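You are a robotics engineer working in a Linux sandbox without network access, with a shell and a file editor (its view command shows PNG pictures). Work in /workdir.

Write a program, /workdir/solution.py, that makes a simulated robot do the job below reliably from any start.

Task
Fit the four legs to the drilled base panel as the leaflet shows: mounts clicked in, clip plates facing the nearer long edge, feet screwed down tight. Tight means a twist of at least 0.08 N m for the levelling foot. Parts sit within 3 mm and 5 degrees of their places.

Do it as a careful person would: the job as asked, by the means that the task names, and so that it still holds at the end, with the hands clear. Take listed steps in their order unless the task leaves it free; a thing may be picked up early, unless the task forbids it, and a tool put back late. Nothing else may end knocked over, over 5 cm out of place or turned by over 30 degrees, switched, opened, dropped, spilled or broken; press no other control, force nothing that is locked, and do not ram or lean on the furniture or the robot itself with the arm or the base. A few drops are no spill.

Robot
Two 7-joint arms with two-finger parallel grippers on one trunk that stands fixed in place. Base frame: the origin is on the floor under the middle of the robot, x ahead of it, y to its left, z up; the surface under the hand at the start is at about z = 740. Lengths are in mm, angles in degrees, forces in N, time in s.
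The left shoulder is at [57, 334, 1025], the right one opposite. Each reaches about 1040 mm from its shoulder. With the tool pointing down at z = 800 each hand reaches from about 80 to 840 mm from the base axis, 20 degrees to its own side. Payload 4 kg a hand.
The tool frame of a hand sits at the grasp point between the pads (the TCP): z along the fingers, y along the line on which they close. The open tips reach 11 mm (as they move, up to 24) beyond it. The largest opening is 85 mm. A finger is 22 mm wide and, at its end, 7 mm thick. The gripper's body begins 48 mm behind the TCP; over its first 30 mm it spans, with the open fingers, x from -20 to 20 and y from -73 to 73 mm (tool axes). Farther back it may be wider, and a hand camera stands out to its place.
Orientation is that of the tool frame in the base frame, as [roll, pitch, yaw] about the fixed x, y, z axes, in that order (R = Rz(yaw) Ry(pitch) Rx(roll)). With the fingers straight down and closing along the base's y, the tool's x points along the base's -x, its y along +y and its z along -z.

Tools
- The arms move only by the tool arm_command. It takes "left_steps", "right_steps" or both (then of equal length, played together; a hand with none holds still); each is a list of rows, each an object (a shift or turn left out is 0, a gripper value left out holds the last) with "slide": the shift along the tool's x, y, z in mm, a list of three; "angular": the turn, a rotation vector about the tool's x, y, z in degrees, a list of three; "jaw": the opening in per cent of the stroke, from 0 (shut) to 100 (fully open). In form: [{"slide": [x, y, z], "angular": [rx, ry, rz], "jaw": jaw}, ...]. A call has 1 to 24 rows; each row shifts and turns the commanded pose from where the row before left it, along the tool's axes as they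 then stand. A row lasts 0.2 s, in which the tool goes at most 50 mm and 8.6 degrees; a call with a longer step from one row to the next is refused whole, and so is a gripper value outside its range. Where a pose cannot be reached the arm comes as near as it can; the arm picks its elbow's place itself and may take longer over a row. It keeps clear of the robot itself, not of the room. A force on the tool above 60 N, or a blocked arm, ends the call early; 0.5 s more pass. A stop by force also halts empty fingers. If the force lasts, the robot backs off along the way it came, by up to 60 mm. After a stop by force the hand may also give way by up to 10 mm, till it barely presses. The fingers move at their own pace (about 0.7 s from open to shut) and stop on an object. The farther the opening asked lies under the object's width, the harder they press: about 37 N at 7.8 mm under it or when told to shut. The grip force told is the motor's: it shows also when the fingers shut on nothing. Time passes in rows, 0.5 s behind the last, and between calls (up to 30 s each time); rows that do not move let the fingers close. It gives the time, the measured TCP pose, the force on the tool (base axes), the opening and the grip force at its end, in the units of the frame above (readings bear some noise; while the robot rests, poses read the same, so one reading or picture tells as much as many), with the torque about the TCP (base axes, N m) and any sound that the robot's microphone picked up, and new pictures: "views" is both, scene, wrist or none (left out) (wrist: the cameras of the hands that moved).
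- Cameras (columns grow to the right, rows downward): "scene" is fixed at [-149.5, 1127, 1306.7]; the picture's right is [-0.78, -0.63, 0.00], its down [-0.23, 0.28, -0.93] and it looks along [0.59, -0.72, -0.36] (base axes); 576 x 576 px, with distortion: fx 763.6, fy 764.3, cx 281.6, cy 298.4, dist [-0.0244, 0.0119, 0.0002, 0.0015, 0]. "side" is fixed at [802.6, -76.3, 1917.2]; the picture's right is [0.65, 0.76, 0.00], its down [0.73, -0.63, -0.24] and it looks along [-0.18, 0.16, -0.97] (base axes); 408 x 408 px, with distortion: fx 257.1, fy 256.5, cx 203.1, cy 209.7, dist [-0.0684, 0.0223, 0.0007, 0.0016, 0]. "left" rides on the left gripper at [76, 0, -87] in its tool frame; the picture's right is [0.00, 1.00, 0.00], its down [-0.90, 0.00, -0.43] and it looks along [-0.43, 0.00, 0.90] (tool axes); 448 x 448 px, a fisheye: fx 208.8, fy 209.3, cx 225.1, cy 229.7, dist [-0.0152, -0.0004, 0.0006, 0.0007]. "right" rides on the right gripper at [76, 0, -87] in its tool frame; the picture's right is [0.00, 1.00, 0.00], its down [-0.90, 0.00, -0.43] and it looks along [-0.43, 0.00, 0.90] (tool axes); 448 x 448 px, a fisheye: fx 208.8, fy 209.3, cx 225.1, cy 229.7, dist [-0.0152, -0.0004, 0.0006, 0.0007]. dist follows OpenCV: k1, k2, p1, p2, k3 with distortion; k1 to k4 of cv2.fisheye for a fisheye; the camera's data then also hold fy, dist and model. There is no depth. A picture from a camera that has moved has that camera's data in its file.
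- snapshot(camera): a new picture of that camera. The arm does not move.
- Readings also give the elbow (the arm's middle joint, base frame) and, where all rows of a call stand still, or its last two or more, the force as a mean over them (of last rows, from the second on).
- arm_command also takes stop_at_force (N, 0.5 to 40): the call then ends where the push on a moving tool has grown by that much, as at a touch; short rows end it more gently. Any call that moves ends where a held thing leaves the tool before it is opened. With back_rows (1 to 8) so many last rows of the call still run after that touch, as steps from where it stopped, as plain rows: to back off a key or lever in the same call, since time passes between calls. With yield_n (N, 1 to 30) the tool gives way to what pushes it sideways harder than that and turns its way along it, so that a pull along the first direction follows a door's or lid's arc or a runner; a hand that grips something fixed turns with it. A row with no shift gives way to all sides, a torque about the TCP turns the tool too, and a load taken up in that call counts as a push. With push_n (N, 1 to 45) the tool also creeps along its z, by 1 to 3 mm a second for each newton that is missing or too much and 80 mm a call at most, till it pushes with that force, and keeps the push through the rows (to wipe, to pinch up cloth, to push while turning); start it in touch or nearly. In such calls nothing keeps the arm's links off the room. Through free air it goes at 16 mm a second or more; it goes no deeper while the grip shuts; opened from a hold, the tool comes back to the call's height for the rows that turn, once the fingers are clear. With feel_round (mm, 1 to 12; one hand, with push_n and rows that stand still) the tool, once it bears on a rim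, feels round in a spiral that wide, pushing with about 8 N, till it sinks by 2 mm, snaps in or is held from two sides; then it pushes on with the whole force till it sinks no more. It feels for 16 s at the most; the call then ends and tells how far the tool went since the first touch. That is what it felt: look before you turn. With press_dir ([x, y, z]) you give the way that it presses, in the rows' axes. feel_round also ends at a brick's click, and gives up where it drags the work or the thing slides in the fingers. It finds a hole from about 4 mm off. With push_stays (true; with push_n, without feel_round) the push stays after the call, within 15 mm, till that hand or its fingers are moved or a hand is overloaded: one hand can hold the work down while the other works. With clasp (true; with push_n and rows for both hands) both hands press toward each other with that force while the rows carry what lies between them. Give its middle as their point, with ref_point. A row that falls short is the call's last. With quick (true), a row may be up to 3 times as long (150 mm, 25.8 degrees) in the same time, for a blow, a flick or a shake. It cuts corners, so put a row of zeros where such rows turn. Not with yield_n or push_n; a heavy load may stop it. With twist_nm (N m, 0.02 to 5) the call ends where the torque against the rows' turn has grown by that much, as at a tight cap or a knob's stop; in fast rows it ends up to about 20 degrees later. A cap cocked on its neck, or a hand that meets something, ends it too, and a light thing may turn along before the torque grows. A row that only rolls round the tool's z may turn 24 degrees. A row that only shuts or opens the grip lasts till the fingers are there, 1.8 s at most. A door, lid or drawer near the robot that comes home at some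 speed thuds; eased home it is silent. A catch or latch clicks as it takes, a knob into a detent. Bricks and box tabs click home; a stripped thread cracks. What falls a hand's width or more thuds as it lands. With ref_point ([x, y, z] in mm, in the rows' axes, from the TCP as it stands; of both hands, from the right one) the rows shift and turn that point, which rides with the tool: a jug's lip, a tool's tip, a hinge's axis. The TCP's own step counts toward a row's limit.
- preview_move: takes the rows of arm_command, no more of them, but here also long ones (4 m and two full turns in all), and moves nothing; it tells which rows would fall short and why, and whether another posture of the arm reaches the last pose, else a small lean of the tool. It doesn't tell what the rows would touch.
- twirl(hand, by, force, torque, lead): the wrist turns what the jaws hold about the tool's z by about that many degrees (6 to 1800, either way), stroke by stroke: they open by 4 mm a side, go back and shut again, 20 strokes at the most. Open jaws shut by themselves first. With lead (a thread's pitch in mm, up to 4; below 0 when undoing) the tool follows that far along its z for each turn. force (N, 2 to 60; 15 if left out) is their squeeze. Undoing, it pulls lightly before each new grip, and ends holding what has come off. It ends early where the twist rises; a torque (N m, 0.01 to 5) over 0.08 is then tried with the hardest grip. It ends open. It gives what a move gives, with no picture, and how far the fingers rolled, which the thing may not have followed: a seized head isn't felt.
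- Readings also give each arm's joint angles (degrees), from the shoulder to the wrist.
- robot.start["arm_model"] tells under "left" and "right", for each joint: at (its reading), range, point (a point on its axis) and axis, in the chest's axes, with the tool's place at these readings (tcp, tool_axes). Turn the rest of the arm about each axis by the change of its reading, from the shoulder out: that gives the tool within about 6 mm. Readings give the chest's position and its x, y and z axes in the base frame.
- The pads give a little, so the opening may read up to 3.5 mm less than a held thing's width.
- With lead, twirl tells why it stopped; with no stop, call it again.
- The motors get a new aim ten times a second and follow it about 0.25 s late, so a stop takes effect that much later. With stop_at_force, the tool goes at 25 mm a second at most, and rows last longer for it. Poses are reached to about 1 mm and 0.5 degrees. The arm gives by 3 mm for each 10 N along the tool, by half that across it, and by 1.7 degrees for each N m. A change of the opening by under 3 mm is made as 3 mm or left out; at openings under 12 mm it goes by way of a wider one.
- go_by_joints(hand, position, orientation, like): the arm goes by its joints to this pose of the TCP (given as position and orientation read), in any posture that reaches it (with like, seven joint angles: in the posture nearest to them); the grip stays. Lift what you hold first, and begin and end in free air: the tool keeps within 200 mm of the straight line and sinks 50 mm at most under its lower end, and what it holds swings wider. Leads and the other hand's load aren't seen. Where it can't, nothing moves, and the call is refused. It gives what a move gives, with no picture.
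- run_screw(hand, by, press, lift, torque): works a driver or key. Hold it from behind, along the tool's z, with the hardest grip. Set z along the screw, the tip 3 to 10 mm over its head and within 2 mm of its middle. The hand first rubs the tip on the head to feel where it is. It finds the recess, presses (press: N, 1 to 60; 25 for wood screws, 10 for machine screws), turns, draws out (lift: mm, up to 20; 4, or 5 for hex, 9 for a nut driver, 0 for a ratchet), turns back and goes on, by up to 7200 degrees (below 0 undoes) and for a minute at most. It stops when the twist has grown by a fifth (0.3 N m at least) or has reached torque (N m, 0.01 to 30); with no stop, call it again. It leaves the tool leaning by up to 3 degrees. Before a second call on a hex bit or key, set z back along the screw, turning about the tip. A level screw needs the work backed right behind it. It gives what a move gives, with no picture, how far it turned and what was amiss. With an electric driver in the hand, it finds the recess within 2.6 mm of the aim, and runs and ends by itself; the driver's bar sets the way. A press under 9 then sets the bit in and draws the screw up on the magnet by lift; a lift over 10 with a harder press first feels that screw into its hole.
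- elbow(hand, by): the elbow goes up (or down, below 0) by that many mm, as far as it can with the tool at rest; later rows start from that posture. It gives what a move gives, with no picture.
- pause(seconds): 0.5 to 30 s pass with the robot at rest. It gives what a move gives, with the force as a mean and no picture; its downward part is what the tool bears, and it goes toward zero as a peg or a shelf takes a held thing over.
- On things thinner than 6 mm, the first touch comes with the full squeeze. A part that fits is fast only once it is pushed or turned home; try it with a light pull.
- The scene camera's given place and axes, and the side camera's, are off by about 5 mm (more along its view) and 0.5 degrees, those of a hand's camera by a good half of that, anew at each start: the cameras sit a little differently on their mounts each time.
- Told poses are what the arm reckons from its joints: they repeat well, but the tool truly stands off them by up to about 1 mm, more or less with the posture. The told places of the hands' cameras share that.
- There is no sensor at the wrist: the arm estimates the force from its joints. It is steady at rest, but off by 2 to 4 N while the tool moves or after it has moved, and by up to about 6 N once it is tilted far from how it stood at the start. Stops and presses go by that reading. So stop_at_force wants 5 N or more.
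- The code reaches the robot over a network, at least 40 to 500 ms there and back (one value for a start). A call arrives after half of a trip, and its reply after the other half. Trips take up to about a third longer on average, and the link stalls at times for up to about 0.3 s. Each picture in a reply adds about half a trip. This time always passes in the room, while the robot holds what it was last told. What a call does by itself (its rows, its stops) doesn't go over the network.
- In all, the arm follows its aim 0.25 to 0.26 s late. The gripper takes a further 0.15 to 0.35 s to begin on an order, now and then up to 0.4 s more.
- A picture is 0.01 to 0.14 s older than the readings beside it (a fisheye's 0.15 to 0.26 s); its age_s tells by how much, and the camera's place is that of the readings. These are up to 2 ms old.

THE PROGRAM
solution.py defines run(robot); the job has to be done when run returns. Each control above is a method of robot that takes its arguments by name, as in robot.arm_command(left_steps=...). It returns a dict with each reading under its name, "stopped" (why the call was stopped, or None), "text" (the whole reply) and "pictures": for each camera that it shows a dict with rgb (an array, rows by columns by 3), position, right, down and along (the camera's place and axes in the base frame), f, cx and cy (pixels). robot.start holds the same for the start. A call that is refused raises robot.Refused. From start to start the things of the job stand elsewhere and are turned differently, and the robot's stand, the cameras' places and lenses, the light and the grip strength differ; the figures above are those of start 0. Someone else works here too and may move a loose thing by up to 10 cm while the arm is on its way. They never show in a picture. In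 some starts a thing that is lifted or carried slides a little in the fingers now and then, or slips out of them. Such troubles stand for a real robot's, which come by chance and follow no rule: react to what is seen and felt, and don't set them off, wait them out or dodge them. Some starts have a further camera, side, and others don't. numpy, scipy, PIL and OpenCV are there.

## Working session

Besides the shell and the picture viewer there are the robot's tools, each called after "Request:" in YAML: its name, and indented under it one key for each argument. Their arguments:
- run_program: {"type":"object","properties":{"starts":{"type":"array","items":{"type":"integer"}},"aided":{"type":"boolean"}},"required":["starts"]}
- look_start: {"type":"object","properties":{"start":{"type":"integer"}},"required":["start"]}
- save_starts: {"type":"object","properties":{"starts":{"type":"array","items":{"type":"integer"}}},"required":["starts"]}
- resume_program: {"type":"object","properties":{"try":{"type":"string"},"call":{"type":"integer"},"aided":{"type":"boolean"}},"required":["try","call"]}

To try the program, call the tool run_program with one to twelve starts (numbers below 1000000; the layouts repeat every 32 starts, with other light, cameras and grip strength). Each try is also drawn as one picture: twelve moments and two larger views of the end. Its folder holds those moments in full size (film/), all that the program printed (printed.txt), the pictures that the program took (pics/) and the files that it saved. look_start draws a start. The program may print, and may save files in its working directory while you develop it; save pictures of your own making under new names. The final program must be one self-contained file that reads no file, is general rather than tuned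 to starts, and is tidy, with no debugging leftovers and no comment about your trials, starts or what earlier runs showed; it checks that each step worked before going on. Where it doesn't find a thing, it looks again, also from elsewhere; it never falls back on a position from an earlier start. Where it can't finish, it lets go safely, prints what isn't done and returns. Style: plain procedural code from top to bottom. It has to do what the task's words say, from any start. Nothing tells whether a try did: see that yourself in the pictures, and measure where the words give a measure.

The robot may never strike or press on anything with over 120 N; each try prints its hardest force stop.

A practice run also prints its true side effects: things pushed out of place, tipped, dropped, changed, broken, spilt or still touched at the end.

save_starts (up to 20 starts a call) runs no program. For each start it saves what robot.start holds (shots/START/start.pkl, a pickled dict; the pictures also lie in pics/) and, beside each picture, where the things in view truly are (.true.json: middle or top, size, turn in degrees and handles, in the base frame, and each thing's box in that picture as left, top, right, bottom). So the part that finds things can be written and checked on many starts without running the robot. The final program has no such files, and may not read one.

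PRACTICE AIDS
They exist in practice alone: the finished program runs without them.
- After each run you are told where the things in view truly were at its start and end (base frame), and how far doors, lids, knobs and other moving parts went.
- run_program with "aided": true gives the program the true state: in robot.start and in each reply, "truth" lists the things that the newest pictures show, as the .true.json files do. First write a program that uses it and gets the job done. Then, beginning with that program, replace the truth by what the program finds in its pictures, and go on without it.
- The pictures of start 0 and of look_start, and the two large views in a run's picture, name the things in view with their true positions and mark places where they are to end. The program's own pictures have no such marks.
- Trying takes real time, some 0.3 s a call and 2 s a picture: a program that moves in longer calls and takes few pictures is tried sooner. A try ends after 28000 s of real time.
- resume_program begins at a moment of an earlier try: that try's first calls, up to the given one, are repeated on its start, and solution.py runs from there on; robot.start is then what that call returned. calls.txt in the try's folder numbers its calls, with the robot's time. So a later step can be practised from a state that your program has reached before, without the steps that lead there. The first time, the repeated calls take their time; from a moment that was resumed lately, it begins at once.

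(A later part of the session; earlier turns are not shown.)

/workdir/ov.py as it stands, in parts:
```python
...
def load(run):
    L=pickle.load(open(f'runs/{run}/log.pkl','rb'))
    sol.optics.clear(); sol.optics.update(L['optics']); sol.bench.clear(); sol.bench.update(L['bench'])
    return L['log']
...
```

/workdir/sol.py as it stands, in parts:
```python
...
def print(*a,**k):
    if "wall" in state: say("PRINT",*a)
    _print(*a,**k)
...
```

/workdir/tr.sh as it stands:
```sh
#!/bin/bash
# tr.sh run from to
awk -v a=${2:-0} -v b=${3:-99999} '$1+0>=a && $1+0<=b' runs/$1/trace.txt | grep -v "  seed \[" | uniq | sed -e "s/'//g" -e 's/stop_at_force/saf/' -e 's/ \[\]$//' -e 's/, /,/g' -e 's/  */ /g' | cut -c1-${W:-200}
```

View /workdir/v/a.png

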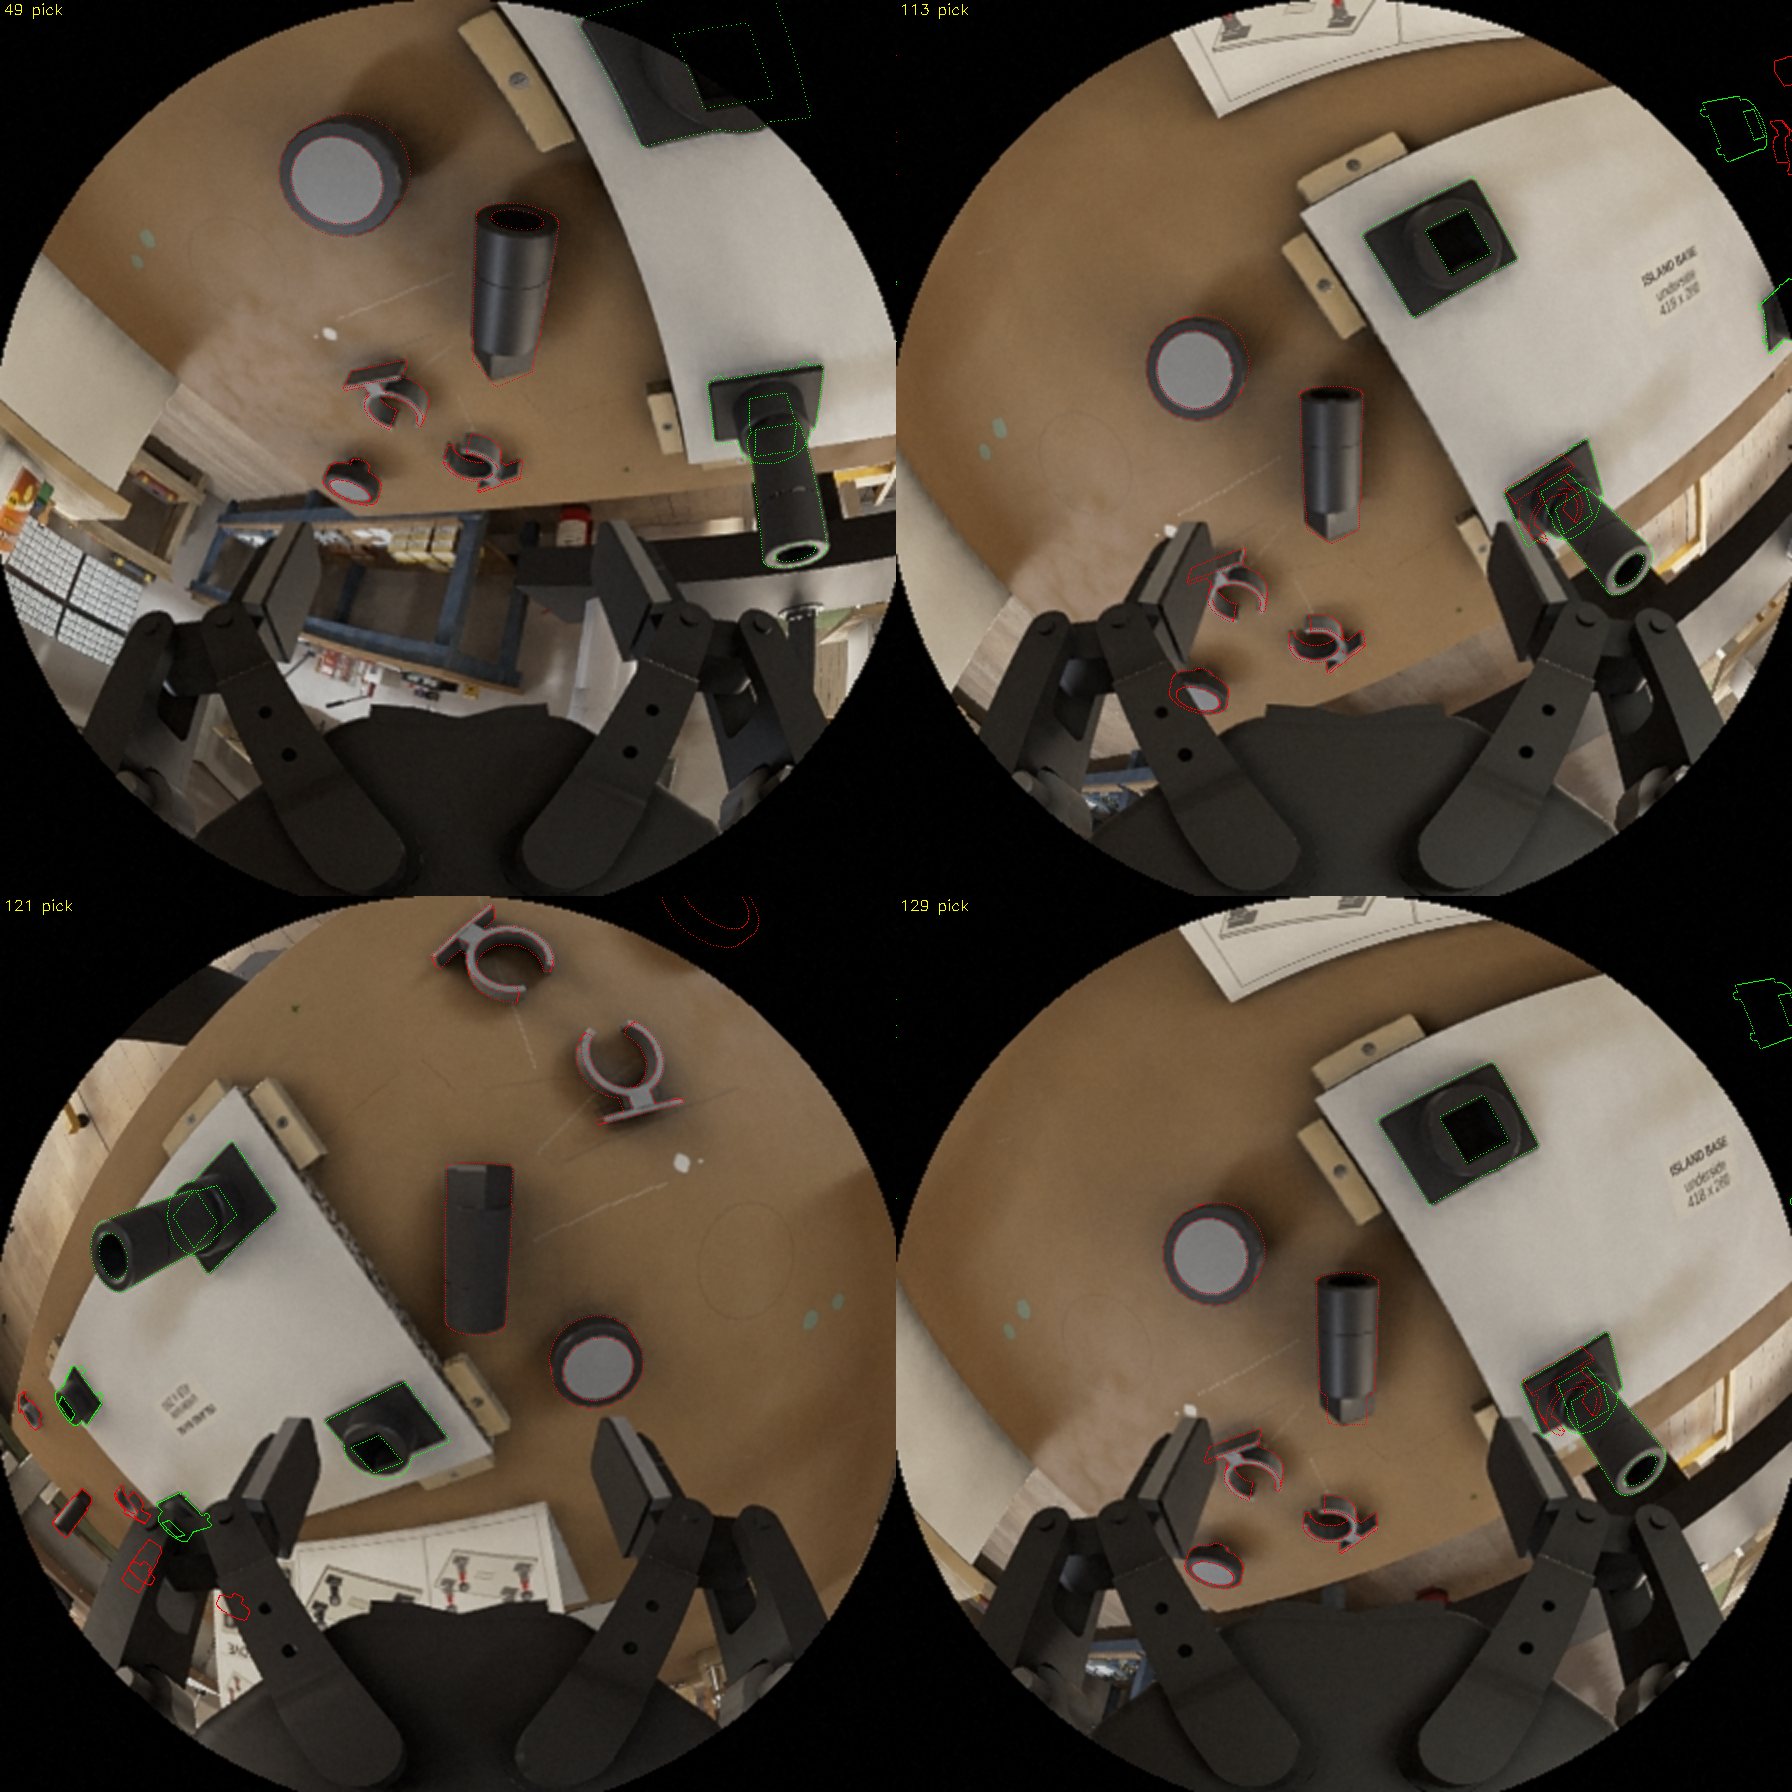

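```bash
cd /workdir; W=330 ./tr.sh 022_start48 477 495 | tail -6; python - <<'E'
import pickle,glob
d=pickle.load(open(sorted(glob.glob('shots/*/start.pkl'))[0],'rb'))
m=d['arm_model']['left']
for k,v in m.items(): print(k,v if not isinstance(v,list) or not isinstance(v[0],dict) else '\n'+'\n'.join(map(str,v)))
E
echo; ./tr.sh 022_start50 | grep -E "DROP|PRINT|SHORT|plan staging|unwound|stopped in" | sed -e 's/\[(f.*(t,/ (t,/' | cut -c1-200
```

```text
 477.9 plan direct inf
 477.9 plan staging 33.8 left tube [584.7,267.6,757.4] y91.8 t[48.3,-30.8] w 34 pitch 60 open 54 pick [625. 241. 770. 149. 20. 24. 0.] goal [582. 7. 804. 62. -53. 28. 0.] lean 0
 493.7 l {} [618.7,277.4,983.9] [174.0,25.6,-53.8] F [-2.8,-0.2,-1.4] gap 85.1 q4 25.3 q7 49.0 [left hand out of reach,approached as far as the arm can: row 18 (row 18: joint 6 at its end (1 is at the shou]
 494.7 SHORT left [625. 241. 885. 149. 20. 24. 0.] [616. 272. 952. 128. 17. 21. 0.] [16.6,60.5,17.3,31.0,0.1,112.4,47.6]
 494.7 PRINT far left leg,tube: the left arm did not get to its place
 494.7 step tube far left 2
at [-38.24, 25.4, -67.89, 84.77, 23.52, 85.44, 150.51]
range [[-175.0, 175.0], [-126.0, 126.0], [-175.0, 175.0], [2.0, 145.0], [-175.0, 175.0], [-117.0, 117.0], [-175.0, 175.0]]
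point [[60.0, 330.0, -128.4], [56.7, 334.2, 0.0], [123.6, 395.1, 190.0], [191.8, 445.8, 382.6], [370.0, 338.3, 368.8], [461.8, 286.1, 360.5], [461.9, 286.0, 193.0]]
axis [[0.0, 0.0, -1.0], [-0.619, 0.7854, 0.0], [0.337, 0.2655, 0.9033], [0.4243, 0.8136, -0.3975], [0.8677, -0.4908, -0.0784], [0.4924, 0.8704, 0.0004], [0.0011, -0.0002, -1.0]]
slides [False, False, False, False, False, False, False]
tcp [462.0, 285.9, 51.0]
tool_axes [[-1.0, 0.0001, -0.0011], [0.0001, 1.0, -0.0002], [0.0011, -0.0002, -1.0]]

 105.9 DROP mount 10 [649.8,-84.8,767.1] y90.8 t[-0.0,0.1]
 105.9 PRINT far right leg,mount: the part slipped out of the fingers
 184.1 DROP mount 13 [699.1,-123.9,835.6] y-24.3 t[0.2,-0.1]
 184.1 PRINT far right leg,mount: the part slipped out of the fingers
 273.1 plan staging 8.1 right mount [621.4,-76.5,748.7] y89.2 t[0.3,-16.4] w 43 pitch 20 open 63 pick [622. -87. 786. -91. -3. 1. 0.] goal [574. 105. 795. -31. -10. -17. -0.] lean 0
 481.3 DROP tube 18 [552.0,340.0,794.3] y-90.1 t[-0.2,0.1]
 481.3 PRINT near left leg,tube: the part slipped out of the fingers
 517.5 plan staging 10.9 left tube [891.8,361.8,739.1] y5.1 t[-0.0,0.0] w 34 pitch 35 open 54 pick [887. 364. 818. 155. -15. -32. -0.] goal [570. 147. 834. 155. -15. -32. -0.] lean 0
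 564.4 PRINT near left leg,tube: the fingers met something on the way to the tube
 569.0 SHORT left [517. 279. 889. -0. 0. 0. 0.] [570. 144. 914. 114. -1. -2. -0.] [-8.4,85.0,-118.3,78.6,-87.6,-117.5,175.6]
 570.0 SHORT left [750. 558. 950. 198. 9. -28. 0.] [569. 144. 938. 114. -1. -2. -0.] [-8.2,81.9,-117.8,76.6,-90.1,-117.6,175.6]
 578.6 SHORT left [620. 168. 940. 44. 0. 0. 0.] [673. 308. 951. 133. 2. -19. 0.] [-30.5,73.2,-103.8,81.1,-88.4,-95.4,175.0]
 584.4 SHORT left [580. 358. 985. 13. 0. 0. 0.] [579. 264. 986. 128. 0. 0. 0.] [-21.9,74.2,-114.3,72.9,-99.4,-117.6,175.6]
 585.5 SHORT left [600. 568. 985. 34. 0. 0. 0.] [578. 264. 986. 128. 0. 0. 0.] [-22.1,74.2,-114.4,73.1,-99.5,-117.6,175.6]
 625.1 SHORT left [517. 279. 889. -0. 0. 0. 0.] [516. 279. 889. 114. 0. -0. 0.] [-28.0,87.4,-117.6,96.5,-96.2,-117.0,175.5]
 625.1 plan staging 13.8 left tube [556.0,361.1,756.2] y-3.7 t[3.7,57.2] w 34 pitch 44 open 54 pick [561. 442. 766. 86. -46. 3. 0.] goal [574. 135. 837. 86. 44. -3. 0.] lean 0
 629.4 SHORT left [561. 442. 885. 86. -46. 3. 0.] [516. 280. 889. 114. -1. -0. -0.] [-28.5,87.5,-117.9,96.9,-96.2,-116.7,175.5]
 629.4 PRINT far left leg,tube: the left arm did not get to its place
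 643.8 SHORT left [587. 213. 940. 48. 0. 0. 0.] [662. 351. 941. 135. 3. -18. 0.] [-35.0,75.5,-105.9,83.7,-86.8,-97.6,175.4]
 649.0 SHORT left [547. 403. 985. 19. 0. 0. 0.] [545. 315. 984. 127. -0. -0. -0.] [-30.9,74.6,-116.6,82.2,-103.1,-117.4,175.4]
 650.4 SHORT left [567. 613. 985. 39. 0. 0. 0.] [545. 315. 984. 127. 0. -0. 0.] [-30.8,74.5,-116.6,82.1,-103.1,-117.4,175.4]
 650.4 plan staging 14.2 left tube [555.7,361.0,756.5] y-3.7 t[3.7,57.2] w 34 pitch 52 open 54 pick [561. 441. 767. 266. -38. 2. 0.] goal [564. 145. 835. 176. -3. -52. -0.] lean 0
 672.4 l {saf: 12} [556.4,439.4,773.0] [153.2,35.1,69.7] F [-2.3,1.1,3.3] gap 54.4 q4 89.4 q7 92.7 [stopped in row 12 (left hand): the force on the tool changed by as much as was asked; the commanded 
 672.4 PRINT far left leg,tube: the fingers met something on the way to the tube
 692.1 SHORT left [581. 158. 940. 42. 0. 0. 0.] [658. 293. 940. 129. 1. -19. 0.] [-30.1,74.5,-104.6,84.4,-88.2,-96.2,175.5]
 697.1 SHORT left [541. 348. 985. 12. 0. 0. 0.] [540. 258. 984. 120. 0. -0. 0.] [-24.2,74.4,-116.4,82.1,-103.2,-117.3,175.2]
 698.5 SHORT left [561. 558. 985. 34. 0. 0. 0.] [539. 259. 985. 120. 0. -0. 0.] [-24.2,74.3,-116.4,82.1,-103.4,-117.4,175.6]
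 698.5 plan staging 17.8 left tube [555.7,361.1,756.1] y-3.8 t[3.8,57.2] w 34 pitch 44 open 54 pick [561. 442. 766. 86. -46. 3. 0.] goal [580. 153. 837. 236. -37. 24. 0.] lean 0
 706.1 SHORT left [561. 442. 885. 86. -46. 3. 0.] [538. 260. 985. 120. -0. -1. -0.] [-24.8,74.4,-116.7,82.7,-103.5,-117.1,175.5]
 706.1 PRINT far left leg,tube: the left arm did not get to its place
 720.8 SHORT left [623. 195. 940. 46. 0. 0. 0.] [675. 336. 950. 136. 3. -19. 0.] [-33.6,71.0,-100.3,80.8,-91.3,-92.3,175.4]
 725.8 SHORT left [583. 385. 985. 16. 0. 0. 0.] [582. 291. 984. 131. -0. -0. -0.] [-25.2,74.3,-114.4,73.5,-99.3,-117.2,175.5]
 727.1 SHORT left [603. 595. 985. 36. 0. 0. 0.] [581. 292. 985. 131. 0. -0. 0.] [-25.3,74.2,-114.4,73.5,-99.4,-117.2,175.4]
 727.1 plan staging 18.3 left tube [555.8,361.2,756.2] y-3.6 t[3.6,57.2] w 34 pitch 52 open 54 pick [561. 441. 767. 266. -38. 2. 0.] goal [565. 151. 835. 146. -29. -43. -0.] lean 0
 776.5 SHORT left [567. 196. 940. 45. 0. 0. 0.] [654. 332. 940. 133. 2. -18. 0.] [-34.4,73.5,-103.6,85.2,-89.6,-95.2,175.2]
 781.4 SHORT left [527. 386. 985. 17. 0. 0. 0.] [526. 299. 984. 122. 0. -0. 0.] [-30.2,74.3,-117.3,86.0,-105.1,-117.3,175.3]
 782.7 SHORT left [547. 596. 985. 39. 0. 0. 0.] [525. 299. 985. 122. 0. -0. 0.] [-30.3,74.2,-117.2,85.9,-105.3,-117.3,175.2]
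 800.5 SHORT left [658. 340. 870. 120. -0. -0. -0.] [637. 293. 848. 137. 0. 0. 0.] [-25.0,83.3,-101.6,71.8,-92.7,-103.1,175.3]
 800.5 PRINT far left leg,tube: the left arm did not get to its place
 806.6 l {saf: 6} [575.6,143.8,831.4] [-180.0,-0.4,-43.0] F [0.2,-0.1,3.1] gap 33.5 q4 80.7 q7 153.9 [stopped in row 10 (left hand): the force on the tool changed by as much as was asked; the commande
 824.1 SHORT left [607. 157. 940. 42. 0. 0. 0.] [671. 296. 940. 132. 1. -19. 0.] [-30.2,71.9,-100.0,82.1,-90.7,-91.9,175.1]
 828.9 SHORT left [567. 347. 985. 12. 0. 0. 0.] [567. 255. 984. 125. -0. 0. 0.] [-22.1,74.4,-114.9,75.8,-100.6,-117.2,175.2]
 830.3 SHORT left [587. 557. 985. 33. 0. 0. 0.] [567. 256. 985. 125. -0. 0. 0.] [-22.2,74.3,-114.9,75.8,-100.7,-117.2,175.1]
 861.5 plan staging 13.6 left tube [547.8,627.9,756.3] y131.2 t[-43.1,-37.7] w 34 pitch 48 open 54 pick [487. 575. 766. 221. 28. -32. 0.] goal [631. 85. 836. 71. 45. -15. 0.] lean 0
 876.9 PRINT far left leg,tube: things are not where they were
 891.6 SHORT left [569. 169. 940. 42. 0. 0. 0.] [656. 305. 940. 130. 2. -18. 0.] [-32.0,72.3,-101.7,84.9,-90.9,-93.5,175.3]
 896.5 SHORT left [529. 359. 985. 14. 0. 0. 0.] [528. 272. 984. 119. -0. -0. -0.] [-26.7,74.2,-116.9,84.9,-104.9,-117.2,175.2]
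 897.8 SHORT left [549. 569. 985. 36. 0. 0. 0.] [527. 273. 984. 119. 0. -0. 0.] [-26.9,74.2,-116.9,85.0,-105.0,-117.2,175.6]
 916.2 SHORT left [693. 350. 870. 90. -0. 0. 0.] [618. 283. 852. 133. -0. 0. 0.] [-24.3,86.8,-108.6,75.9,-89.0,-109.0,175.3]
 916.2 PRINT far left leg,tube: the left arm did not get to its place
 921.9 l {saf: 6} [574.7,144.8,831.4] [179.4,-0.3,-47.3] F [0.2,1.8,2.2] gap 33.8 q4 80.5 q7 158.5 [stopped in row 10 (left hand): the force on the tool changed by as much as was asked; the commanded 
 940.0 SHORT left [624. 178. 940. 45. 0. 0. 0.] [675. 319. 950. 134. 2. -19. 0.] [-31.8,72.3,-102.1,80.9,-89.6,-93.9,175.3]
 945.0 SHORT left [584. 368. 985. 14. 0. 0. 0.] [583. 273. 985. 129. -0. 0. 0.] [-22.9,74.4,-114.5,72.2,-99.0,-117.5,175.5]
 946.1 SHORT left [604. 578. 985. 35. 0. 0. 0.] [583. 274. 985. 130. -0. 0. 0.] [-23.0,74.3,-114.4,72.3,-99.1,-117.6,175.4]
1039.6 DROP tube 4 [657.4,-91.2,767.0] y-0.1 t[0.1,0.1]
1039.6 PRINT far right leg,tube: the part slipped out of the fingers
1266.0 SHORT left [502. 604. 885. 44. 0. -0. 0.] [645. 362. 889. 146. -0. -0. -0.] [-29.5,82.3,-108.1,67.1,-90.3,-109.4,175.0]
1266.0 PRINT near left leg,clip: the left arm did not get to its place
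1267.8 SHORT left [517. 279. 889. -0. 0. 0. 0.] [645. 361. 889. 146. -0. -0. -0.] [-29.4,82.3,-108.0,67.1,-90.3,-109.4,174.9]
1268.8 SHORT left [721. 545. 950. 198. 9. -29. 0.] [645. 362. 900. 146. -0. -0. -0.] [-29.1,81.8,-109.3,66.4,-90.0,-110.7,175.2]
1270.3 SHORT left [731. 375. 950. 184. 2. -30. 0.] [643. 361. 924. 147. -0. 0. 0.] [-26.8,82.8,-117.1,64.2,-84.9,-117.4,175.4]
1271.7 SHORT left [591. 155. 940. 42. 0. 0. 0.] [642. 361. 940. 147. -0. 0. 0.] [-27.4,79.5,-113.7,62.9,-89.2,-115.7,175.7]
1276.4 SHORT left [551. 345. 985. 12. 0. 0. 0.] [550. 253. 985. 121. 0. -0. 0.] [-22.9,74.4,-115.9,79.8,-102.2,-117.3,175.4]
1277.6 SHORT left [571. 555. 985. 34. 0. 0. 0.] [549. 254. 985. 121. 0. -0. 0.] [-23.1,74.3,-115.9,80.0,-102.3,-117.3,175.3]
1321.7 SHORT left [517. 279. 889. -0. 0. 0. 0.] [515. 278. 889. 114. 0. 0. 0.] [-27.8,87.5,-117.8,96.6,-96.3,-117.3,175.5]
1351.2 SHORT left [517. 279. 889. -0. 0. 0. 0.] [516. 278. 889. 114. 0. -0. 0.] [-27.6,87.5,-117.7,96.5,-96.0,-117.6,175.3]
1352.3 SHORT left [748. 594. 950. 201. 11. -28. 0.] [514. 277. 930. 114. -0. -0. -0.] [-27.9,82.1,-118.4,93.6,-100.6,-117.4,175.4]
1360.9 SHORT left [618. 204. 940. 47. 0. 0. 0.] [672. 344. 950. 136. 3. -19. 0.] [-34.0,73.0,-103.3,81.0,-89.1,-95.1,175.7]
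1365.9 SHORT left [578. 394. 985. 17. 0. 0. 0.] [577. 300. 984. 131. -0. -0. -0.] [-26.8,74.6,-115.1,74.9,-99.7,-117.2,175.2]
1367.2 SHORT left [598. 604. 985. 37. 0. 0. 0.] [577. 302. 985. 131. -0. -0. -0.] [-26.9,74.4,-115.0,75.0,-99.8,-117.3,175.6]
1367.2 plan staging inf
1367.2 PRINT near left leg,clip: no clip was found that can be gripped
1375.8 SHORT left [517. 279. 889. -0. 0. 0. 0.] [576. 301. 985. 130. -0. -0. -0.] [-27.0,74.5,-115.0,75.2,-99.9,-117.2,175.4]
1386.6 SHORT left [565. 186. 940. 44. 0. 0. 0.] [654. 321. 940. 132. 2. -18. 0.] [-33.7,72.9,-102.8,85.5,-90.3,-94.4,175.1]
1391.5 SHORT left [525. 376. 985. 16. 0. 0. 0.] [524. 289. 984. 120. 0. -0. 0.] [-29.0,74.2,-117.1,85.8,-105.5,-117.3,175.5]
1392.9 SHORT left [545. 586. 985. 38. 0. 0. 0.] [524. 289. 985. 120. 0. -0. 0.] [-29.1,74.0,-117.0,85.9,-105.6,-117.3,175.3]
1422.9 plan staging inf
1422.9 PRINT near left leg,clip: no clip was found that can be gripped
1431.0 SHORT left [517. 279. 889. -0. 0. 0. 0.] [416. 560. 956. 152. 0. -0. 0.] [-71.1,75.7,-116.6,97.4,-108.9,-113.4,174.6]
1474.5 SHORT left [575. 161. 940. 42. 0. 0. 0.] [658. 298. 941. 130. 1. -19. 0.] [-29.8,76.7,-107.9,84.5,-85.4,-99.6,175.2]
1479.8 SHORT left [535. 351. 985. 13. 0. 0. 0.] [534. 263. 984. 119. -0. 0. 0.] [-25.2,74.2,-116.4,83.1,-104.2,-117.3,175.4]
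1481.1 SHORT left [555. 561. 985. 35. 0. 0. 0.] [534. 264. 985. 119. 0. -0. 0.] [-25.3,74.1,-116.4,83.2,-104.3,-117.3,175.4]
1481.1 plan staging inf
1481.1 PRINT near left leg,clip: no clip was found that can be gripped
1487.1 SHORT left [517. 279. 889. -0. 0. 0. 0.] [533. 264. 985. 119. 0. -0. 0.] [-25.3,74.1,-116.5,83.4,-104.4,-117.3,175.6]
1516.5 SHORT left [517. 279. 889. -0. 0. 0. 0.] [515. 277. 890. 113. 0. -0. 0.] [-27.6,87.6,-118.1,96.8,-96.0,-117.5,175.6]
1517.7 SHORT left [754. 578. 950. 200. 10. -28. 0.] [513. 276. 929. 114. 0. -1. 0.] [-27.6,82.1,-118.5,94.3,-100.3,-117.6,175.2]
1526.2 SHORT left [624. 188. 940. 46. 0. 0. 0.] [675. 328. 950. 135. 2. -19. 0.] [-32.3,73.9,-104.5,80.8,-87.9,-96.0,175.2]
1531.2 SHORT left [584. 378. 985. 15. 0. 0. 0.] [583. 284. 984. 130. -0. -0. -0.] [-24.3,74.5,-114.6,73.0,-98.9,-117.3,175.3]
1532.6 SHORT left [604. 588. 985. 35. 0. 0. 0.] [583. 285. 985. 131. -0. -0. -0.] [-24.4,74.4,-114.6,73.1,-99.0,-117.3,175.2]
1532.6 plan staging 30.3 left clip [509.5,280.0,776.0] y178.9 t[42.6,-5.1] w 42.5 pitch 12 open 62.5 pick [528. 277. 796. 9. 8. 36. 0.] goal [577. 144. 783. 161. 4. 11. 0.] lean 0
1540.7 SHORT left [528. 277. 885. 9. 8. 36. 0.] [576. 304. 958. 130. -0. -0. -0.] [-28.3,76.2,-112.7,78.2,-99.7,-114.4,175.3]
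1540.7 PRINT near left leg,clip: the left arm did not get to its place
1542.5 SHORT left [517. 279. 889. -0. 0. 0. 0.] [574. 303. 959. 129. -0. -0. -0.] [-27.3,78.2,-116.3,78.6,-97.2,-117.5,175.3]
1553.4 SHORT left [570. 202. 940. 46. 0. 0. 0.] [655. 337. 940. 133. 3. -18. 0.] [-33.9,76.1,-107.2,85.4,-86.2,-99.0,174.9]
1558.5 SHORT left [530. 392. 985. 17. 0. 0. 0.] [529. 304. 984. 123. -0. 0. 0.] [-30.7,74.5,-117.2,84.9,-105.1,-117.5,175.5]
1559.9 SHORT left [550. 602. 985. 39. 0. 0. 0.] [528. 306. 984. 123. 0. -0. 0.] [-30.8,74.3,-117.1,85.5,-104.9,-117.3,175.2]
1589.7 plan staging inf
1589.7 PRINT near left leg,clip: no clip was found that can be gripped
1597.9 SHORT left [517. 279. 889. -0. 0. 0. 0.] [416. 559. 956. 152. -0. 0. 0.] [-70.9,75.7,-116.6,97.0,-109.1,-113.7,174.8]
1641.4 SHORT left [566. 175. 940. 43. 0. 0. 0.] [654. 311. 940. 131. 2. -18. 0.] [-32.0,74.8,-105.2,85.5,-87.9,-97.0,175.0]
1646.3 SHORT left [526. 365. 985. 14. 0. 0. 0.] [526. 279. 985. 119. -0. 0. 0.] [-27.6,74.4,-117.3,85.0,-105.3,-117.6,175.6]
1647.4 SHORT left [546. 575. 985. 37. 0. 0. 0.] [525. 279. 985. 119. -0. -0. -0.] [-27.9,74.3,-117.4,85.8,-105.2,-117.2,175.2]
1647.4 plan staging 15.9 right clip [501.4,286.8,781.0] y-22.0 t[-55.3,1.9] w 42.5 pitch 32 open 62.5 pick [479. 287. 795. -7. 3. -43. 0.] goal [ 567. 106. 781. -190. -6. -32. -0.] lean 0
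1667.1 PRINT near left leg,clip: things are not where they were
1676.5 SHORT left [517. 279. 889. -0. 0. 0. 0.] [415. 560. 956. 152. 0. 0. 0.] [-71.1,75.4,-116.2,97.1,-109.2,-113.4,174.9]
1705.2 plan staging 16.2 right clip [501.4,286.8,781.0] y-22.0 t[-55.3,1.9] w 42.5 pitch 32 open 62.5 pick [ 479. 287. 795. -187. 3. -43. 0.] goal [567. 106. 781. -10. -6. -32. -0.] lean 0
1718.2 PRINT near left leg,clip: things are not where they were
1726.2 SHORT left [517. 279. 889. -0. 0. 0. 0.] [416. 560. 956. 152. 0. 0. 0.] [-70.9,75.6,-116.3,96.9,-109.1,-113.6,174.7]
1753.8 plan staging 20.0 right clip [501.4,286.8,781.0] y-22.0 t[-55.3,1.9] w 42.5 pitch 32 open 62.5 pick [479. 287. 795. -7. 3. -43. 0.] goal [ 570. 99. 781. -130. 25. -21. 0.] lean 0
1764.9 PRINT near left leg,clip: things are not where they were
1772.5 PRINT Not done: clip of the near left leg,foot of the near left leg,foot of the far left leg,foot of the near right leg,foot of the far right leg
```

```bash
cd /workdir; W=330 ./tr.sh 022_start50 517 566 | grep -v seed; grep -c SHORT runs/02[12]*/trace.txt; grep -h "end wall" runs/02[12]*/trace.txt; head -c 1500 runs/022_start50/calls.txt | tail -5; grep -h SHORT runs/022_start4[679]/trace.txt runs/022_start52/trace.txt runs/021*/trace.txt | cut -c1-200 | head -30
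```

```text
 517.5 things 16 [(f,606,-377),(f,751,-199,42),(t,596,-150),(c,467,-311),(t,651,-176),(c,559,-273),(f,674,489),(f,866,465),(t,555,360,90),(t,891,361),(c,565,513),(c,500,603)]
 517.5 plan direct inf
 517.5 plan staging 10.9 left tube [891.8,361.8,739.1] y5.1 t[-0.0,0.0] w 34 pitch 35 open 54 pick [887. 364. 818. 155. -15. -32. -0.] goal [570. 147. 834. 155. -15. -32. -0.] lean 0
 534.1 #62 pick tube [891.8,361.8,739.1] y5.1 t[-0.0,0.0] -> [891.8,361.9,739.1] y5.0 t[-0.0,0.0] 0.96
 539.7 l {saf: 12} [887.1,364.3,817.7] [179.7,-35.0,-24.9] F [-1.2,-2.0,1.4] gap 54.4 q4 46.6 q7 58.6
 541.1 carry 21 rows z [105,105,122,129,127,121,121]
 547.7 #63 stage
 547.7 hold tube [41.2,-0.0,-68.1] y-150.0 t[-32.8,0.0] -> [41.1,0.0,-68.0] y-150.3 t[-32.8,0.2] 0.86
 550.6 l {saf: 6} [569.8,146.5,833.6] [180.0,-35.1,-24.6] F [0.0,-0.7,4.8] gap 33.5 q4 120.6 q7 80.0
 555.5 plan direct 10.1 left tube [574.6,144.1,755.6] y5.2 t[-0.0,-0.0] w 34 pitch 0 open 54 pick [575. 144. 831. 110. 0. -0. 0.] goal [517. 279. 837. 105. 0. 0. 0.] lean 0
 560.6 l {} [574.3,144.5,889.2] [-177.8,-2.1,-66.0] F [-0.3,2.0,0.9] gap 85.3 q4 81.0 q7 175.3 [left hand out of reach,approached as far as the arm can: row 12 (row 12: joint 7 at its end (1 is at the shou]
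 560.6 #64 pick tube [574.6,144.1,755.6] y5.2 t[-0.0,-0.0] -> [574.8,144.5,755.5] y7.2 t[-0.0,-0.0] 0.97
 562.8 l {} [573.9,144.0,887.9] [-177.7,-2.1,-66.0] F [1.8,1.3,0.1] gap 54.4 q4 81.3 q7 175.2 [left hand out of reach,approached as far as the arm can: row 1 (row 1: joint 6,7 at its end (1 is at the sho]
 564.4 l {saf: 12} [571.2,144.0,869.3] [-178.5,-1.3,-66.1] F [-0.6,-1.1,0.9] gap 54.4 q4 81.8 q7 175.3 [left hand out of reach,approached as far as the arm can: row 3 (row 3: joint 6,7 at its end (1 is at the sho]
 564.4 PRINT near left leg,tube: the fingers met something on the way to the tube
 564.4 step tube near left 2
runs/021_start17/trace.txt:0
runs/021_start34/trace.txt:0
runs/021_start35/trace.txt:0
runs/021_start36/trace.txt:0
runs/021_start37/trace.txt:0
runs/021_start38/trace.txt:0
runs/021_start39/trace.txt:0
runs/021_start40/trace.txt:0
runs/021_start41/trace.txt:0
runs/021_start45/trace.txt:0
runs/022_start46/trace.txt:0
runs/022_start47/trace.txt:0
runs/022_start48/trace.txt:8
runs/022_start49/trace.txt:1
runs/022_start50/trace.txt:69
runs/022_start52/trace.txt:0
1167.7 end wall 1433 joints [-58. -27. -82.  24. -47. -36. -87.] [104.  67. 114. 128.  56.  99. 168.]
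1444.3 end wall 2103 joints [ -44.   12.  -65.   18.  -24.   20. -133.] [ 46.  69.  27. 107.  48.  88. 154.]
1375.3 end wall 2039 joints [ -51.   12.  -74.   26.  -24.    9. -152.] [ 69.  66.  38. 112.  55.  91. 148.]
1259.1 end wall 1925 joints [-46.  11. -65.  15. -39.  27. -98.] [ 45.  70.  60. 108.  53.  94. 157.]
1353.7 end wall 2041 joints [-31.  17. -48.  13. -29.   5. -98.] [ 45.  70.  34. 101.  36.  96. 166.]
1400.8 end wall 2119 joints [-47.  11. -56.  12. -39.   4. -97.] [ 59.  71.  45. 110.  37.  96. 165.]
1407.4 end wall 2112 joints [-47.  10. -54.  18. -20.  14. -95.] [ 61.  69.  28. 111.  40.  92. 154.]
1243.5 end wall 1938 joints [ -48.   10.  -66.   12.  -26.   27. -141.] [ 37.  71.  36. 108.  53.  95. 151.]
1386.7 end wall 2131 joints [ -41.   12.  -60.   36.  -30.   19. -110.] [ 46.  64.  33. 110.  45.  85. 151.]
1362.8 end wall 2037 joints [ -34.   10.  -56.   13.  -48.   21. -141.] [ 49.  71.  70. 108.  46.  99. 168.]
1929.8 end wall 2599 joints [-60.  10. -74.  15. -49.  25. -89.] [ 50.  72.  24. 111.  52. 100. 161.]
2040.3 end wall 2685 joints [ -47.   12.  -62.   23.  -29.   -6. -134.] [ 77.  67.  49. 113.  46.  91. 157.]
 957.7 end wall 1108 joints [ -37.   11.  -50.   24.  -34.   28. -133.] [ 44.  70.  35. 108.  36. 114. 165.]
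1858.9 end wall 2478 joints [ -47.   11.  -62.   16.  -28. -117. -176.] [ 85. 104. 118. 122. 159.  94. 160.]
1772.5 end wall 2119 joints [ -71.   12. -119.   14. -136. -118. -110.] [ 64.  88.  50. 132.  87. 101. 176.]
2296.4 end wall 2854 joints [ -61.   12.  -78.   22.  -44.   13. -138.] [ 53.  68.  66. 107.  60.  92. 164.]
68 172.1 s arm_command
69 173.1 s arm_command
70 177.8 s arm_command
71 179.7 s arm_command
72 184.1 s arm 872.1 SHORT left [480. 516. 885. 333.   0.   0.   0.] [644. 292. 889. 214.   0.  -0.   0.] [32.6, 84.8, 117.7, 70.3, 85.6, -117.3, -175.6]
```

```bash
cd /workdir; for s in 46 47 49 52; do echo == $s; ./tr.sh 022_start$s | grep -E "DROP|PRINT|plan staging|unwound|changes|out of reach" | grep -v "slipped out" | sed -e 's/ w [0-9.]* pitch/ p/' -e 's/open [0-9.]* //' -e 's/plan staging/stg/' | cut -c1-170; done
```

```text
== 46
 101.4 DROP mount 7 [579.2,-45.9,781.1] y90.5 t[0.1,0.0]
 189.7 stg 8.3 left mount [544.6,-62.9,754.3] y90.1 t[8.4,-9.8] p 8 pick [550. -70. 792. 135. 4. 3. 0.] goal [575. 146. 796. 165. -2. -8. -0.] lean 0
 423.3 stg 6.5 left tube [854.8,514.3,740.3] y-27.7 t[-0.0,-0.0] p 25 pick [852. 514. 817. 197. 7. -24. 0.] goal [573. 146. 834. 167. -6. -24. -0.] lean 0
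 449.2 DROP tube 23 [576.9,168.3,781.7] y-54.9 t[0.6,0.5]
 481.0 stg 13.4 right tube [592.1,202.6,773.2] y20.5 t[20.1,-53.7] p 44 pick [620. 127. 782. -69. 43. 16. 0.] goal [568. 111. 837. -39. -28. -34. -0.] lean 0
 510.4 DROP tube 18 [575.6,105.0,780.3] y50.2 t[0.1,0.4]
 564.6 changes [(clip,[591.2,100.1,779.0] y-179.5 t[-0.5,57.3],0.51,False)] 1
 564.6 PRINT far left leg,tube: things are not where they were
 602.0 changes [(clip,[584.7,120.7,756.3] y-109.2 t[0.0,0.0],0.6,False)] 1
 602.0 PRINT far left leg,tube: things are not where they were
 982.2 DROP foot 6 [621.0,485.9,752.5] y-50.9 t[-0.3,0.2]
1359.1 DROP foot 19 [552.3,-90.5,837.0] y120.2 t[-0.2,-0.1]
1396.4 stg 5.2 right foot [822.5,-180.5,739.8] y-2.1 t[-0.0,-0.0] p 20 pick [ 820. -180. 770. -182. -1. -20. -0.] goal [ 574. 103. 786. -122. 17. -11. 0.] lean 0
1633.6 stg 59.7 right foot [551.6,-134.0,769.6] y152.8 t[-0.0,0.0] p 120 pick [ 554. -144. 762. -76. 58. 14. 0.] goal [ 578. 95. 787. -256. 50. 14. 0.] lean 68
1720.5 stg 6.3 right foot [583.0,69.3,762.1] y0.6 t[0.4,-38.4] p 32 pick [583. 53. 788. -89. 10. 0. 0.] goal [571. 107. 786. -29. -16. -28. -0.] lean 0
1929.8 PRINT All four legs are fitted.
== 47
 296.3 DROP tube 10 [542.5,102.3,769.9] y-15.6 t[0.1,-0.1]
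 459.7 DROP tube 17 [671.7,258.0,766.4] y-82.4 t[0.2,0.2]
 767.8 DROP clip 48 [586.2,-115.3,816.4] y179.8 t[0.0,0.0]
 880.5 DROP clip 4 [546.4,417.1,765.3] y-67.5 t[0.5,-0.0]
 916.2 stg 8.5 left clip [522.2,452.6,747.4] y-72.6 t[0.3,23.4] p 16 pick [523. 460. 774. 275. -8. 2. 0.] goal [572. 46. 782. 155. -7. -15. -0.] lean 0
1103.5 DROP foot 14 [596.5,312.7,749.1] y-113.0 t[0.0,0.0]
1328.9 PRINT far left leg,foot: the foot slid in the fingers
1333.3 DROP foot 9 [571.3,55.6,775.6] y-134.9 t[10.7,-38.3]
1369.1 stg 8.7 left foot [594.0,112.1,761.1] y-177.1 t[-2.0,38.3] p 44 pick [593. 127. 788. 273. 2. 0. 0.] goal [569. 44. 785. 183. 2. -44. 0.] lean 0
1435.7 stg 7.6 left foot [578.4,57.9,761.5] y-14.4 t[-9.5,-37.1] p 16 pick [574. 40. 786. 76. 25. -6. 0.] goal [634. -4. 786. 136. -11. -11. -0.] lean 0
1856.3 stg 5.2 right foot [838.9,-334.2,739.5] y4.7 t[-0.0,-0.0] p 20 pick [ 836. -334. 770. -175. 2. -20. 0.] goal [ 572. 3. 787. -145. 11. -16. 0.] lean 0
2040.3 PRINT All four legs are fitted.
== 49
 112.7 DROP mount 11 [622.0,-79.2,767.8] y90.2 t[0.1,0.1]
 270.1 DROP mount 23 [693.7,160.4,770.5] y-90.0 t[-0.2,0.0]
 508.2 DROP tube 10 [564.8,-145.6,766.8] y82.7 t[0.1,0.1]
 548.8 stg 6.9 right tube [847.5,-134.1,740.8] y72.7 t[-0.0,-0.0] p 25 pick [ 845. -135. 818. -152. 12. -22. 0.] goal [ 573. 54. 833. -122. 21. -13. 0.] lean 0
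 626.0 stg 16.0 left tube [450.6,-314.1,754.9] y8.5 t[-39.5,41.4] p 44 pick [ 392. -254. 769. 131. -29. -34. -0.] goal [566. 87. 840. 38. 27. -34. 0.] lean 0
 872.1 l {} [644.3,291.9,888.8] [-179.8,-0.5,33.5] F [0.8,0.6,-0.9] gap 85.3 q4 70.3 q7 -175.6 [left hand out of reach,approached as far as the arm can: row 6 (row 6: joi
 872.1 PRINT near left leg,clip: the left arm did not get to its place
1111.4 stg 5.5 left foot [821.4,547.4,740.3] y0.5 t[-0.0,-0.0] p 20 pick [819. 547. 771. 195. 5. -19. 0.] goal [573. 97. 787. 135. -14. -14. -0.] lean 0
1138.4 DROP foot 19 [608.5,208.5,783.4] y-44.1 t[1.4,-0.5]
1173.2 stg 10.4 left foot [611.6,242.0,762.0] y-59.6 t[-33.1,-19.4] p 44 pick [599. 234. 789. 210. -1. 2. 0.] goal [568. 95. 786. 0. 0. -44. 0.] lean 0
1414.0 DROP foot 14 [584.8,-170.5,767.8] y89.9 t[0.4,0.2]
1455.8 stg 4.3 right foot [786.6,-234.9,740.2] y0.2 t[0.0,-0.0] p 10 pick [ 785. -235. 771. -180. 0. -10. 0.] goal [ 573. 55. 787. -150. 5. -9. 0.] lean 0
1644.5 stg 5.4 right foot [613.2,-209.4,746.6] y-22.4 t[-14.6,-35.5] p 16 pick [ 606. -227. 771. -112. 24. -10. 0.] goal [ 576. 54. 787. -232. 13. 10. 0.] lean 0
1858.9 PRINT All four legs are fitted.
== 52
 248.6 stg 8.2 left mount [868.7,355.4,740.4] y164.6 t[0.0,0.0] p 25 pick [866. 356. 779. 165. -7. -24. -0.] goal [573. 46. 796. 135. -18. -18. -0.] lean 0
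 303.9 DROP mount 18 [608.8,135.6,767.4] y-18.0 t[-0.1,0.0]
 359.6 changes [(clip,[623.8,121.3,756.3] y87.2 t[-0.0,0.0],0.81,False)] 1
 359.6 PRINT near left leg,mount: things are not where they were
 416.5 changes [(clip,[614.6,132.2,756.3] y-3.3 t[-0.0,0.0],0.79,False)] 0
 502.8 stg 13.3 left clip [688.6,190.1,756.4] y-87.5 t[0.0,0.0] p 0 pick [689. 190. 784. 93. -0. 0. 0.] goal [575. -5. 784. 153. 0. -0. 0.] lean 0
 523.0 DROP clip 8 [694.0,170.9,776.2] y-62.8 t[-0.3,-8.8]
 562.2 stg inf
 562.2 PRINT far left leg,tube: no tube was found that can be gripped
 671.4 DROP tube 15 [552.4,-190.3,782.0] y-180.0 t[-0.4,-0.1]
 743.3 DROP tube 6 [680.3,-315.3,768.0] y18.3 t[0.1,0.3]
 835.9 stg 13.7 right tube [545.5,-221.0,756.9] y179.9 t[-16.1,-55.0] p 48 pick [ 523. -299. 768. -106. 40. -13. 0.] goal [567. 13. 837. -45. -34. -34. -0.] lean 0
 918.8 changes [(clip,[587.6,6.0,779.0] y174.7 t[5.3,57.1],0.73,False)] 1
 918.8 PRINT far right leg,tube: things are not where they were
1133.8 DROP clip 29 [578.3,-295.7,752.0] y-42.0 t[0.1,0.1]
1562.9 stg inf
1562.9 PRINT far left leg,foot: no foot was found that can be gripped
1950.5 DROP foot 10 [559.3,-247.1,751.4] y82.8 t[0.4,0.1]
1988.5 stg 7.7 left foot [571.2,-246.3,746.2] y-114.0 t[-35.0,15.6] p 16 pick [ 554. -239. 770. 156. -11. -24. -0.] goal [577. 45. 787. 186. -2. 16. 0.] lean 0
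2021.9 DROP foot 14 [579.7,23.2,774.9] y-85.9 t[-2.9,1.2]
2069.3 stg 5.3 left foot [595.4,1.0,761.9] y-178.3 t[-1.1,38.3] p 16 pick [595. 20. 786. 92. -26. -1. -0.] goal [576. 43. 787. 122. 14. 8. 0.] lean 0
2296.4 PRINT All four legs are fitted.
```

```bash
cd /workdir; W=240 ./tr.sh 022_start52 335 365 | grep -v " at \["; echo; W=240 ./tr.sh 022_start52 500 600| grep -v " at \["; echo;  W=300 ./tr.sh 022_start52 1555 1610 | grep -v " at \["
```

```text
 346.8 things 17 [(f,683,-251),(f,670,-479),(t,611,-297),(t,761,-330),(c,488,-380),(c,688,-364),(m,612,127),(f,684,438),(f,591,526),(c,631,303),(c,507,467),(t,561,290),(t,425,78),(c,599,121)]
 346.8 plan direct 16.0 left mount [612.3,127.3,756.2] y-2.7 t[0.0,-0.0] w 43 pitch 0 open 63 pick [612. 127. 794. 177. 0. 0. 0.] goal [517. 180. 785. 270. 0. 0. 0.] lean 0
 359.6 #37 pick mount [612.3,127.3,756.2] y-2.7 t[0.0,-0.0] -> [612.2,127.4,756.2] y-2.8 t[-0.0,-0.0] 1.0
 359.6 changes [(clip,[623.8,121.3,756.3] y87.2 t[-0.0,0.0],0.81,False)] 1
 359.6 PRINT near left leg,mount: things are not where they were
 359.6 step mount near left 2

 502.8 #50 check
 502.8 seen tube [-0.1,0.0,-0.8] y0.0 t[0.2,0.0] 0.98
 502.8 step tube far left 0
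 502.8 plan direct inf
 502.8 plan staging 13.3 left clip [688.6,190.1,756.4] y-87.5 t[0.0,0.0] w 42.5 pitch 0 open 62.5 pick [689. 190. 784. 93. -0. 0. 0.] goal [575. -5. 784. 153. 0. -0. 0.] lean 0
 508.6 #51 pick clip [688.6,190.1,756.4] y-87.5 t[0.0,0.0] -> [689.3,185.2,756.4] y-86.7 t[0.0,0.0] 0.71
 518.0 l {saf: 12} [689.7,185.6,783.6] [179.9,0.1,-86.9] F [-1.3,0.0,1.1] gap 62.4 q4 56.0 q7 70.0
 520.3 carry 11 rows z [83,83,83,83,61,56,56,57,57,57,57]
 523.0 l {} [693.4,167.1,804.9] [-175.4,7.8,-62.5] F [-1.0,1.2,-3.3] gap 47.6 q4 49.0 q7 40.5 [stopped in row 9 (left hand): the arm was blocked (hand on something outside); the commanded pose is now the m]
 523.0 DROP clip 8 [694.0,170.9,776.2] y-62.8 t[-0.3,-8.8]
 523.0 PRINT far left leg,tube: the part slipped out of the fingers
 523.0 step tube far left 1
 532.2 #52 check
 532.2 seen tube [-0.0,0.0,0.0] y-0.0 t[0.0,0.0] 0.0
 562.2 things 17 [(f,683,-251),(f,670,-479),(t,611,-297),(t,761,-330),(c,488,-380),(c,688,-364),(f,684,438),(f,591,526),(c,507,467),(t,426,78),(c,632,303),(c,697,188)]
 562.2 plan direct inf
 562.2 plan staging inf
 562.2 PRINT far left leg,tube: no tube was found that can be gripped
 562.2 step tube far left 2
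 575.2 #59 check
 575.2 seen tube [-0.0,0.0,0.0] y-0.0 t[0.0,0.0] 0.0

1557.0 step foot near left 1
1562.9 #145 check
1562.9 seen foot [0.1,-0.1,1.0] y-0.0 t[0.3,-0.1] 0.85
1562.9 plate after foot 0.5 0.6562354
1562.9 step foot far left 0
1562.9 plan direct inf
1562.9 plan staging inf
1562.9 PRINT far left leg,foot: no foot was found that can be gripped
1562.9 step foot far left 1
1572.4 #146 check
1572.4 seen foot [2.1,-0.7,-9.5] y-0.1 t[0.1,-0.1] 0.12
1572.4 plate after foot 0.0 0.92913467
1601.1 things 16 [(f,683,-251),(f,670,-479),(f,591,526)]
1601.1 plan direct 7.7 left foot [591.5,526.3,740.3] y-0.6 t[0.0,-0.0] w 53.5 pitch 0 open 73.5 pick [591. 526. 771. 179. 0. 0. 0.] goal [691. 178. 861. 105. 0. 0. 0.] lean 0
1609.5 #153 pick foot [591.5,526.3,740.3] y-0.6 t[0.0,-0.0] -> [591.9,526.2,740.3] y-0.7 t[0.0,-0.0] 0.94
```

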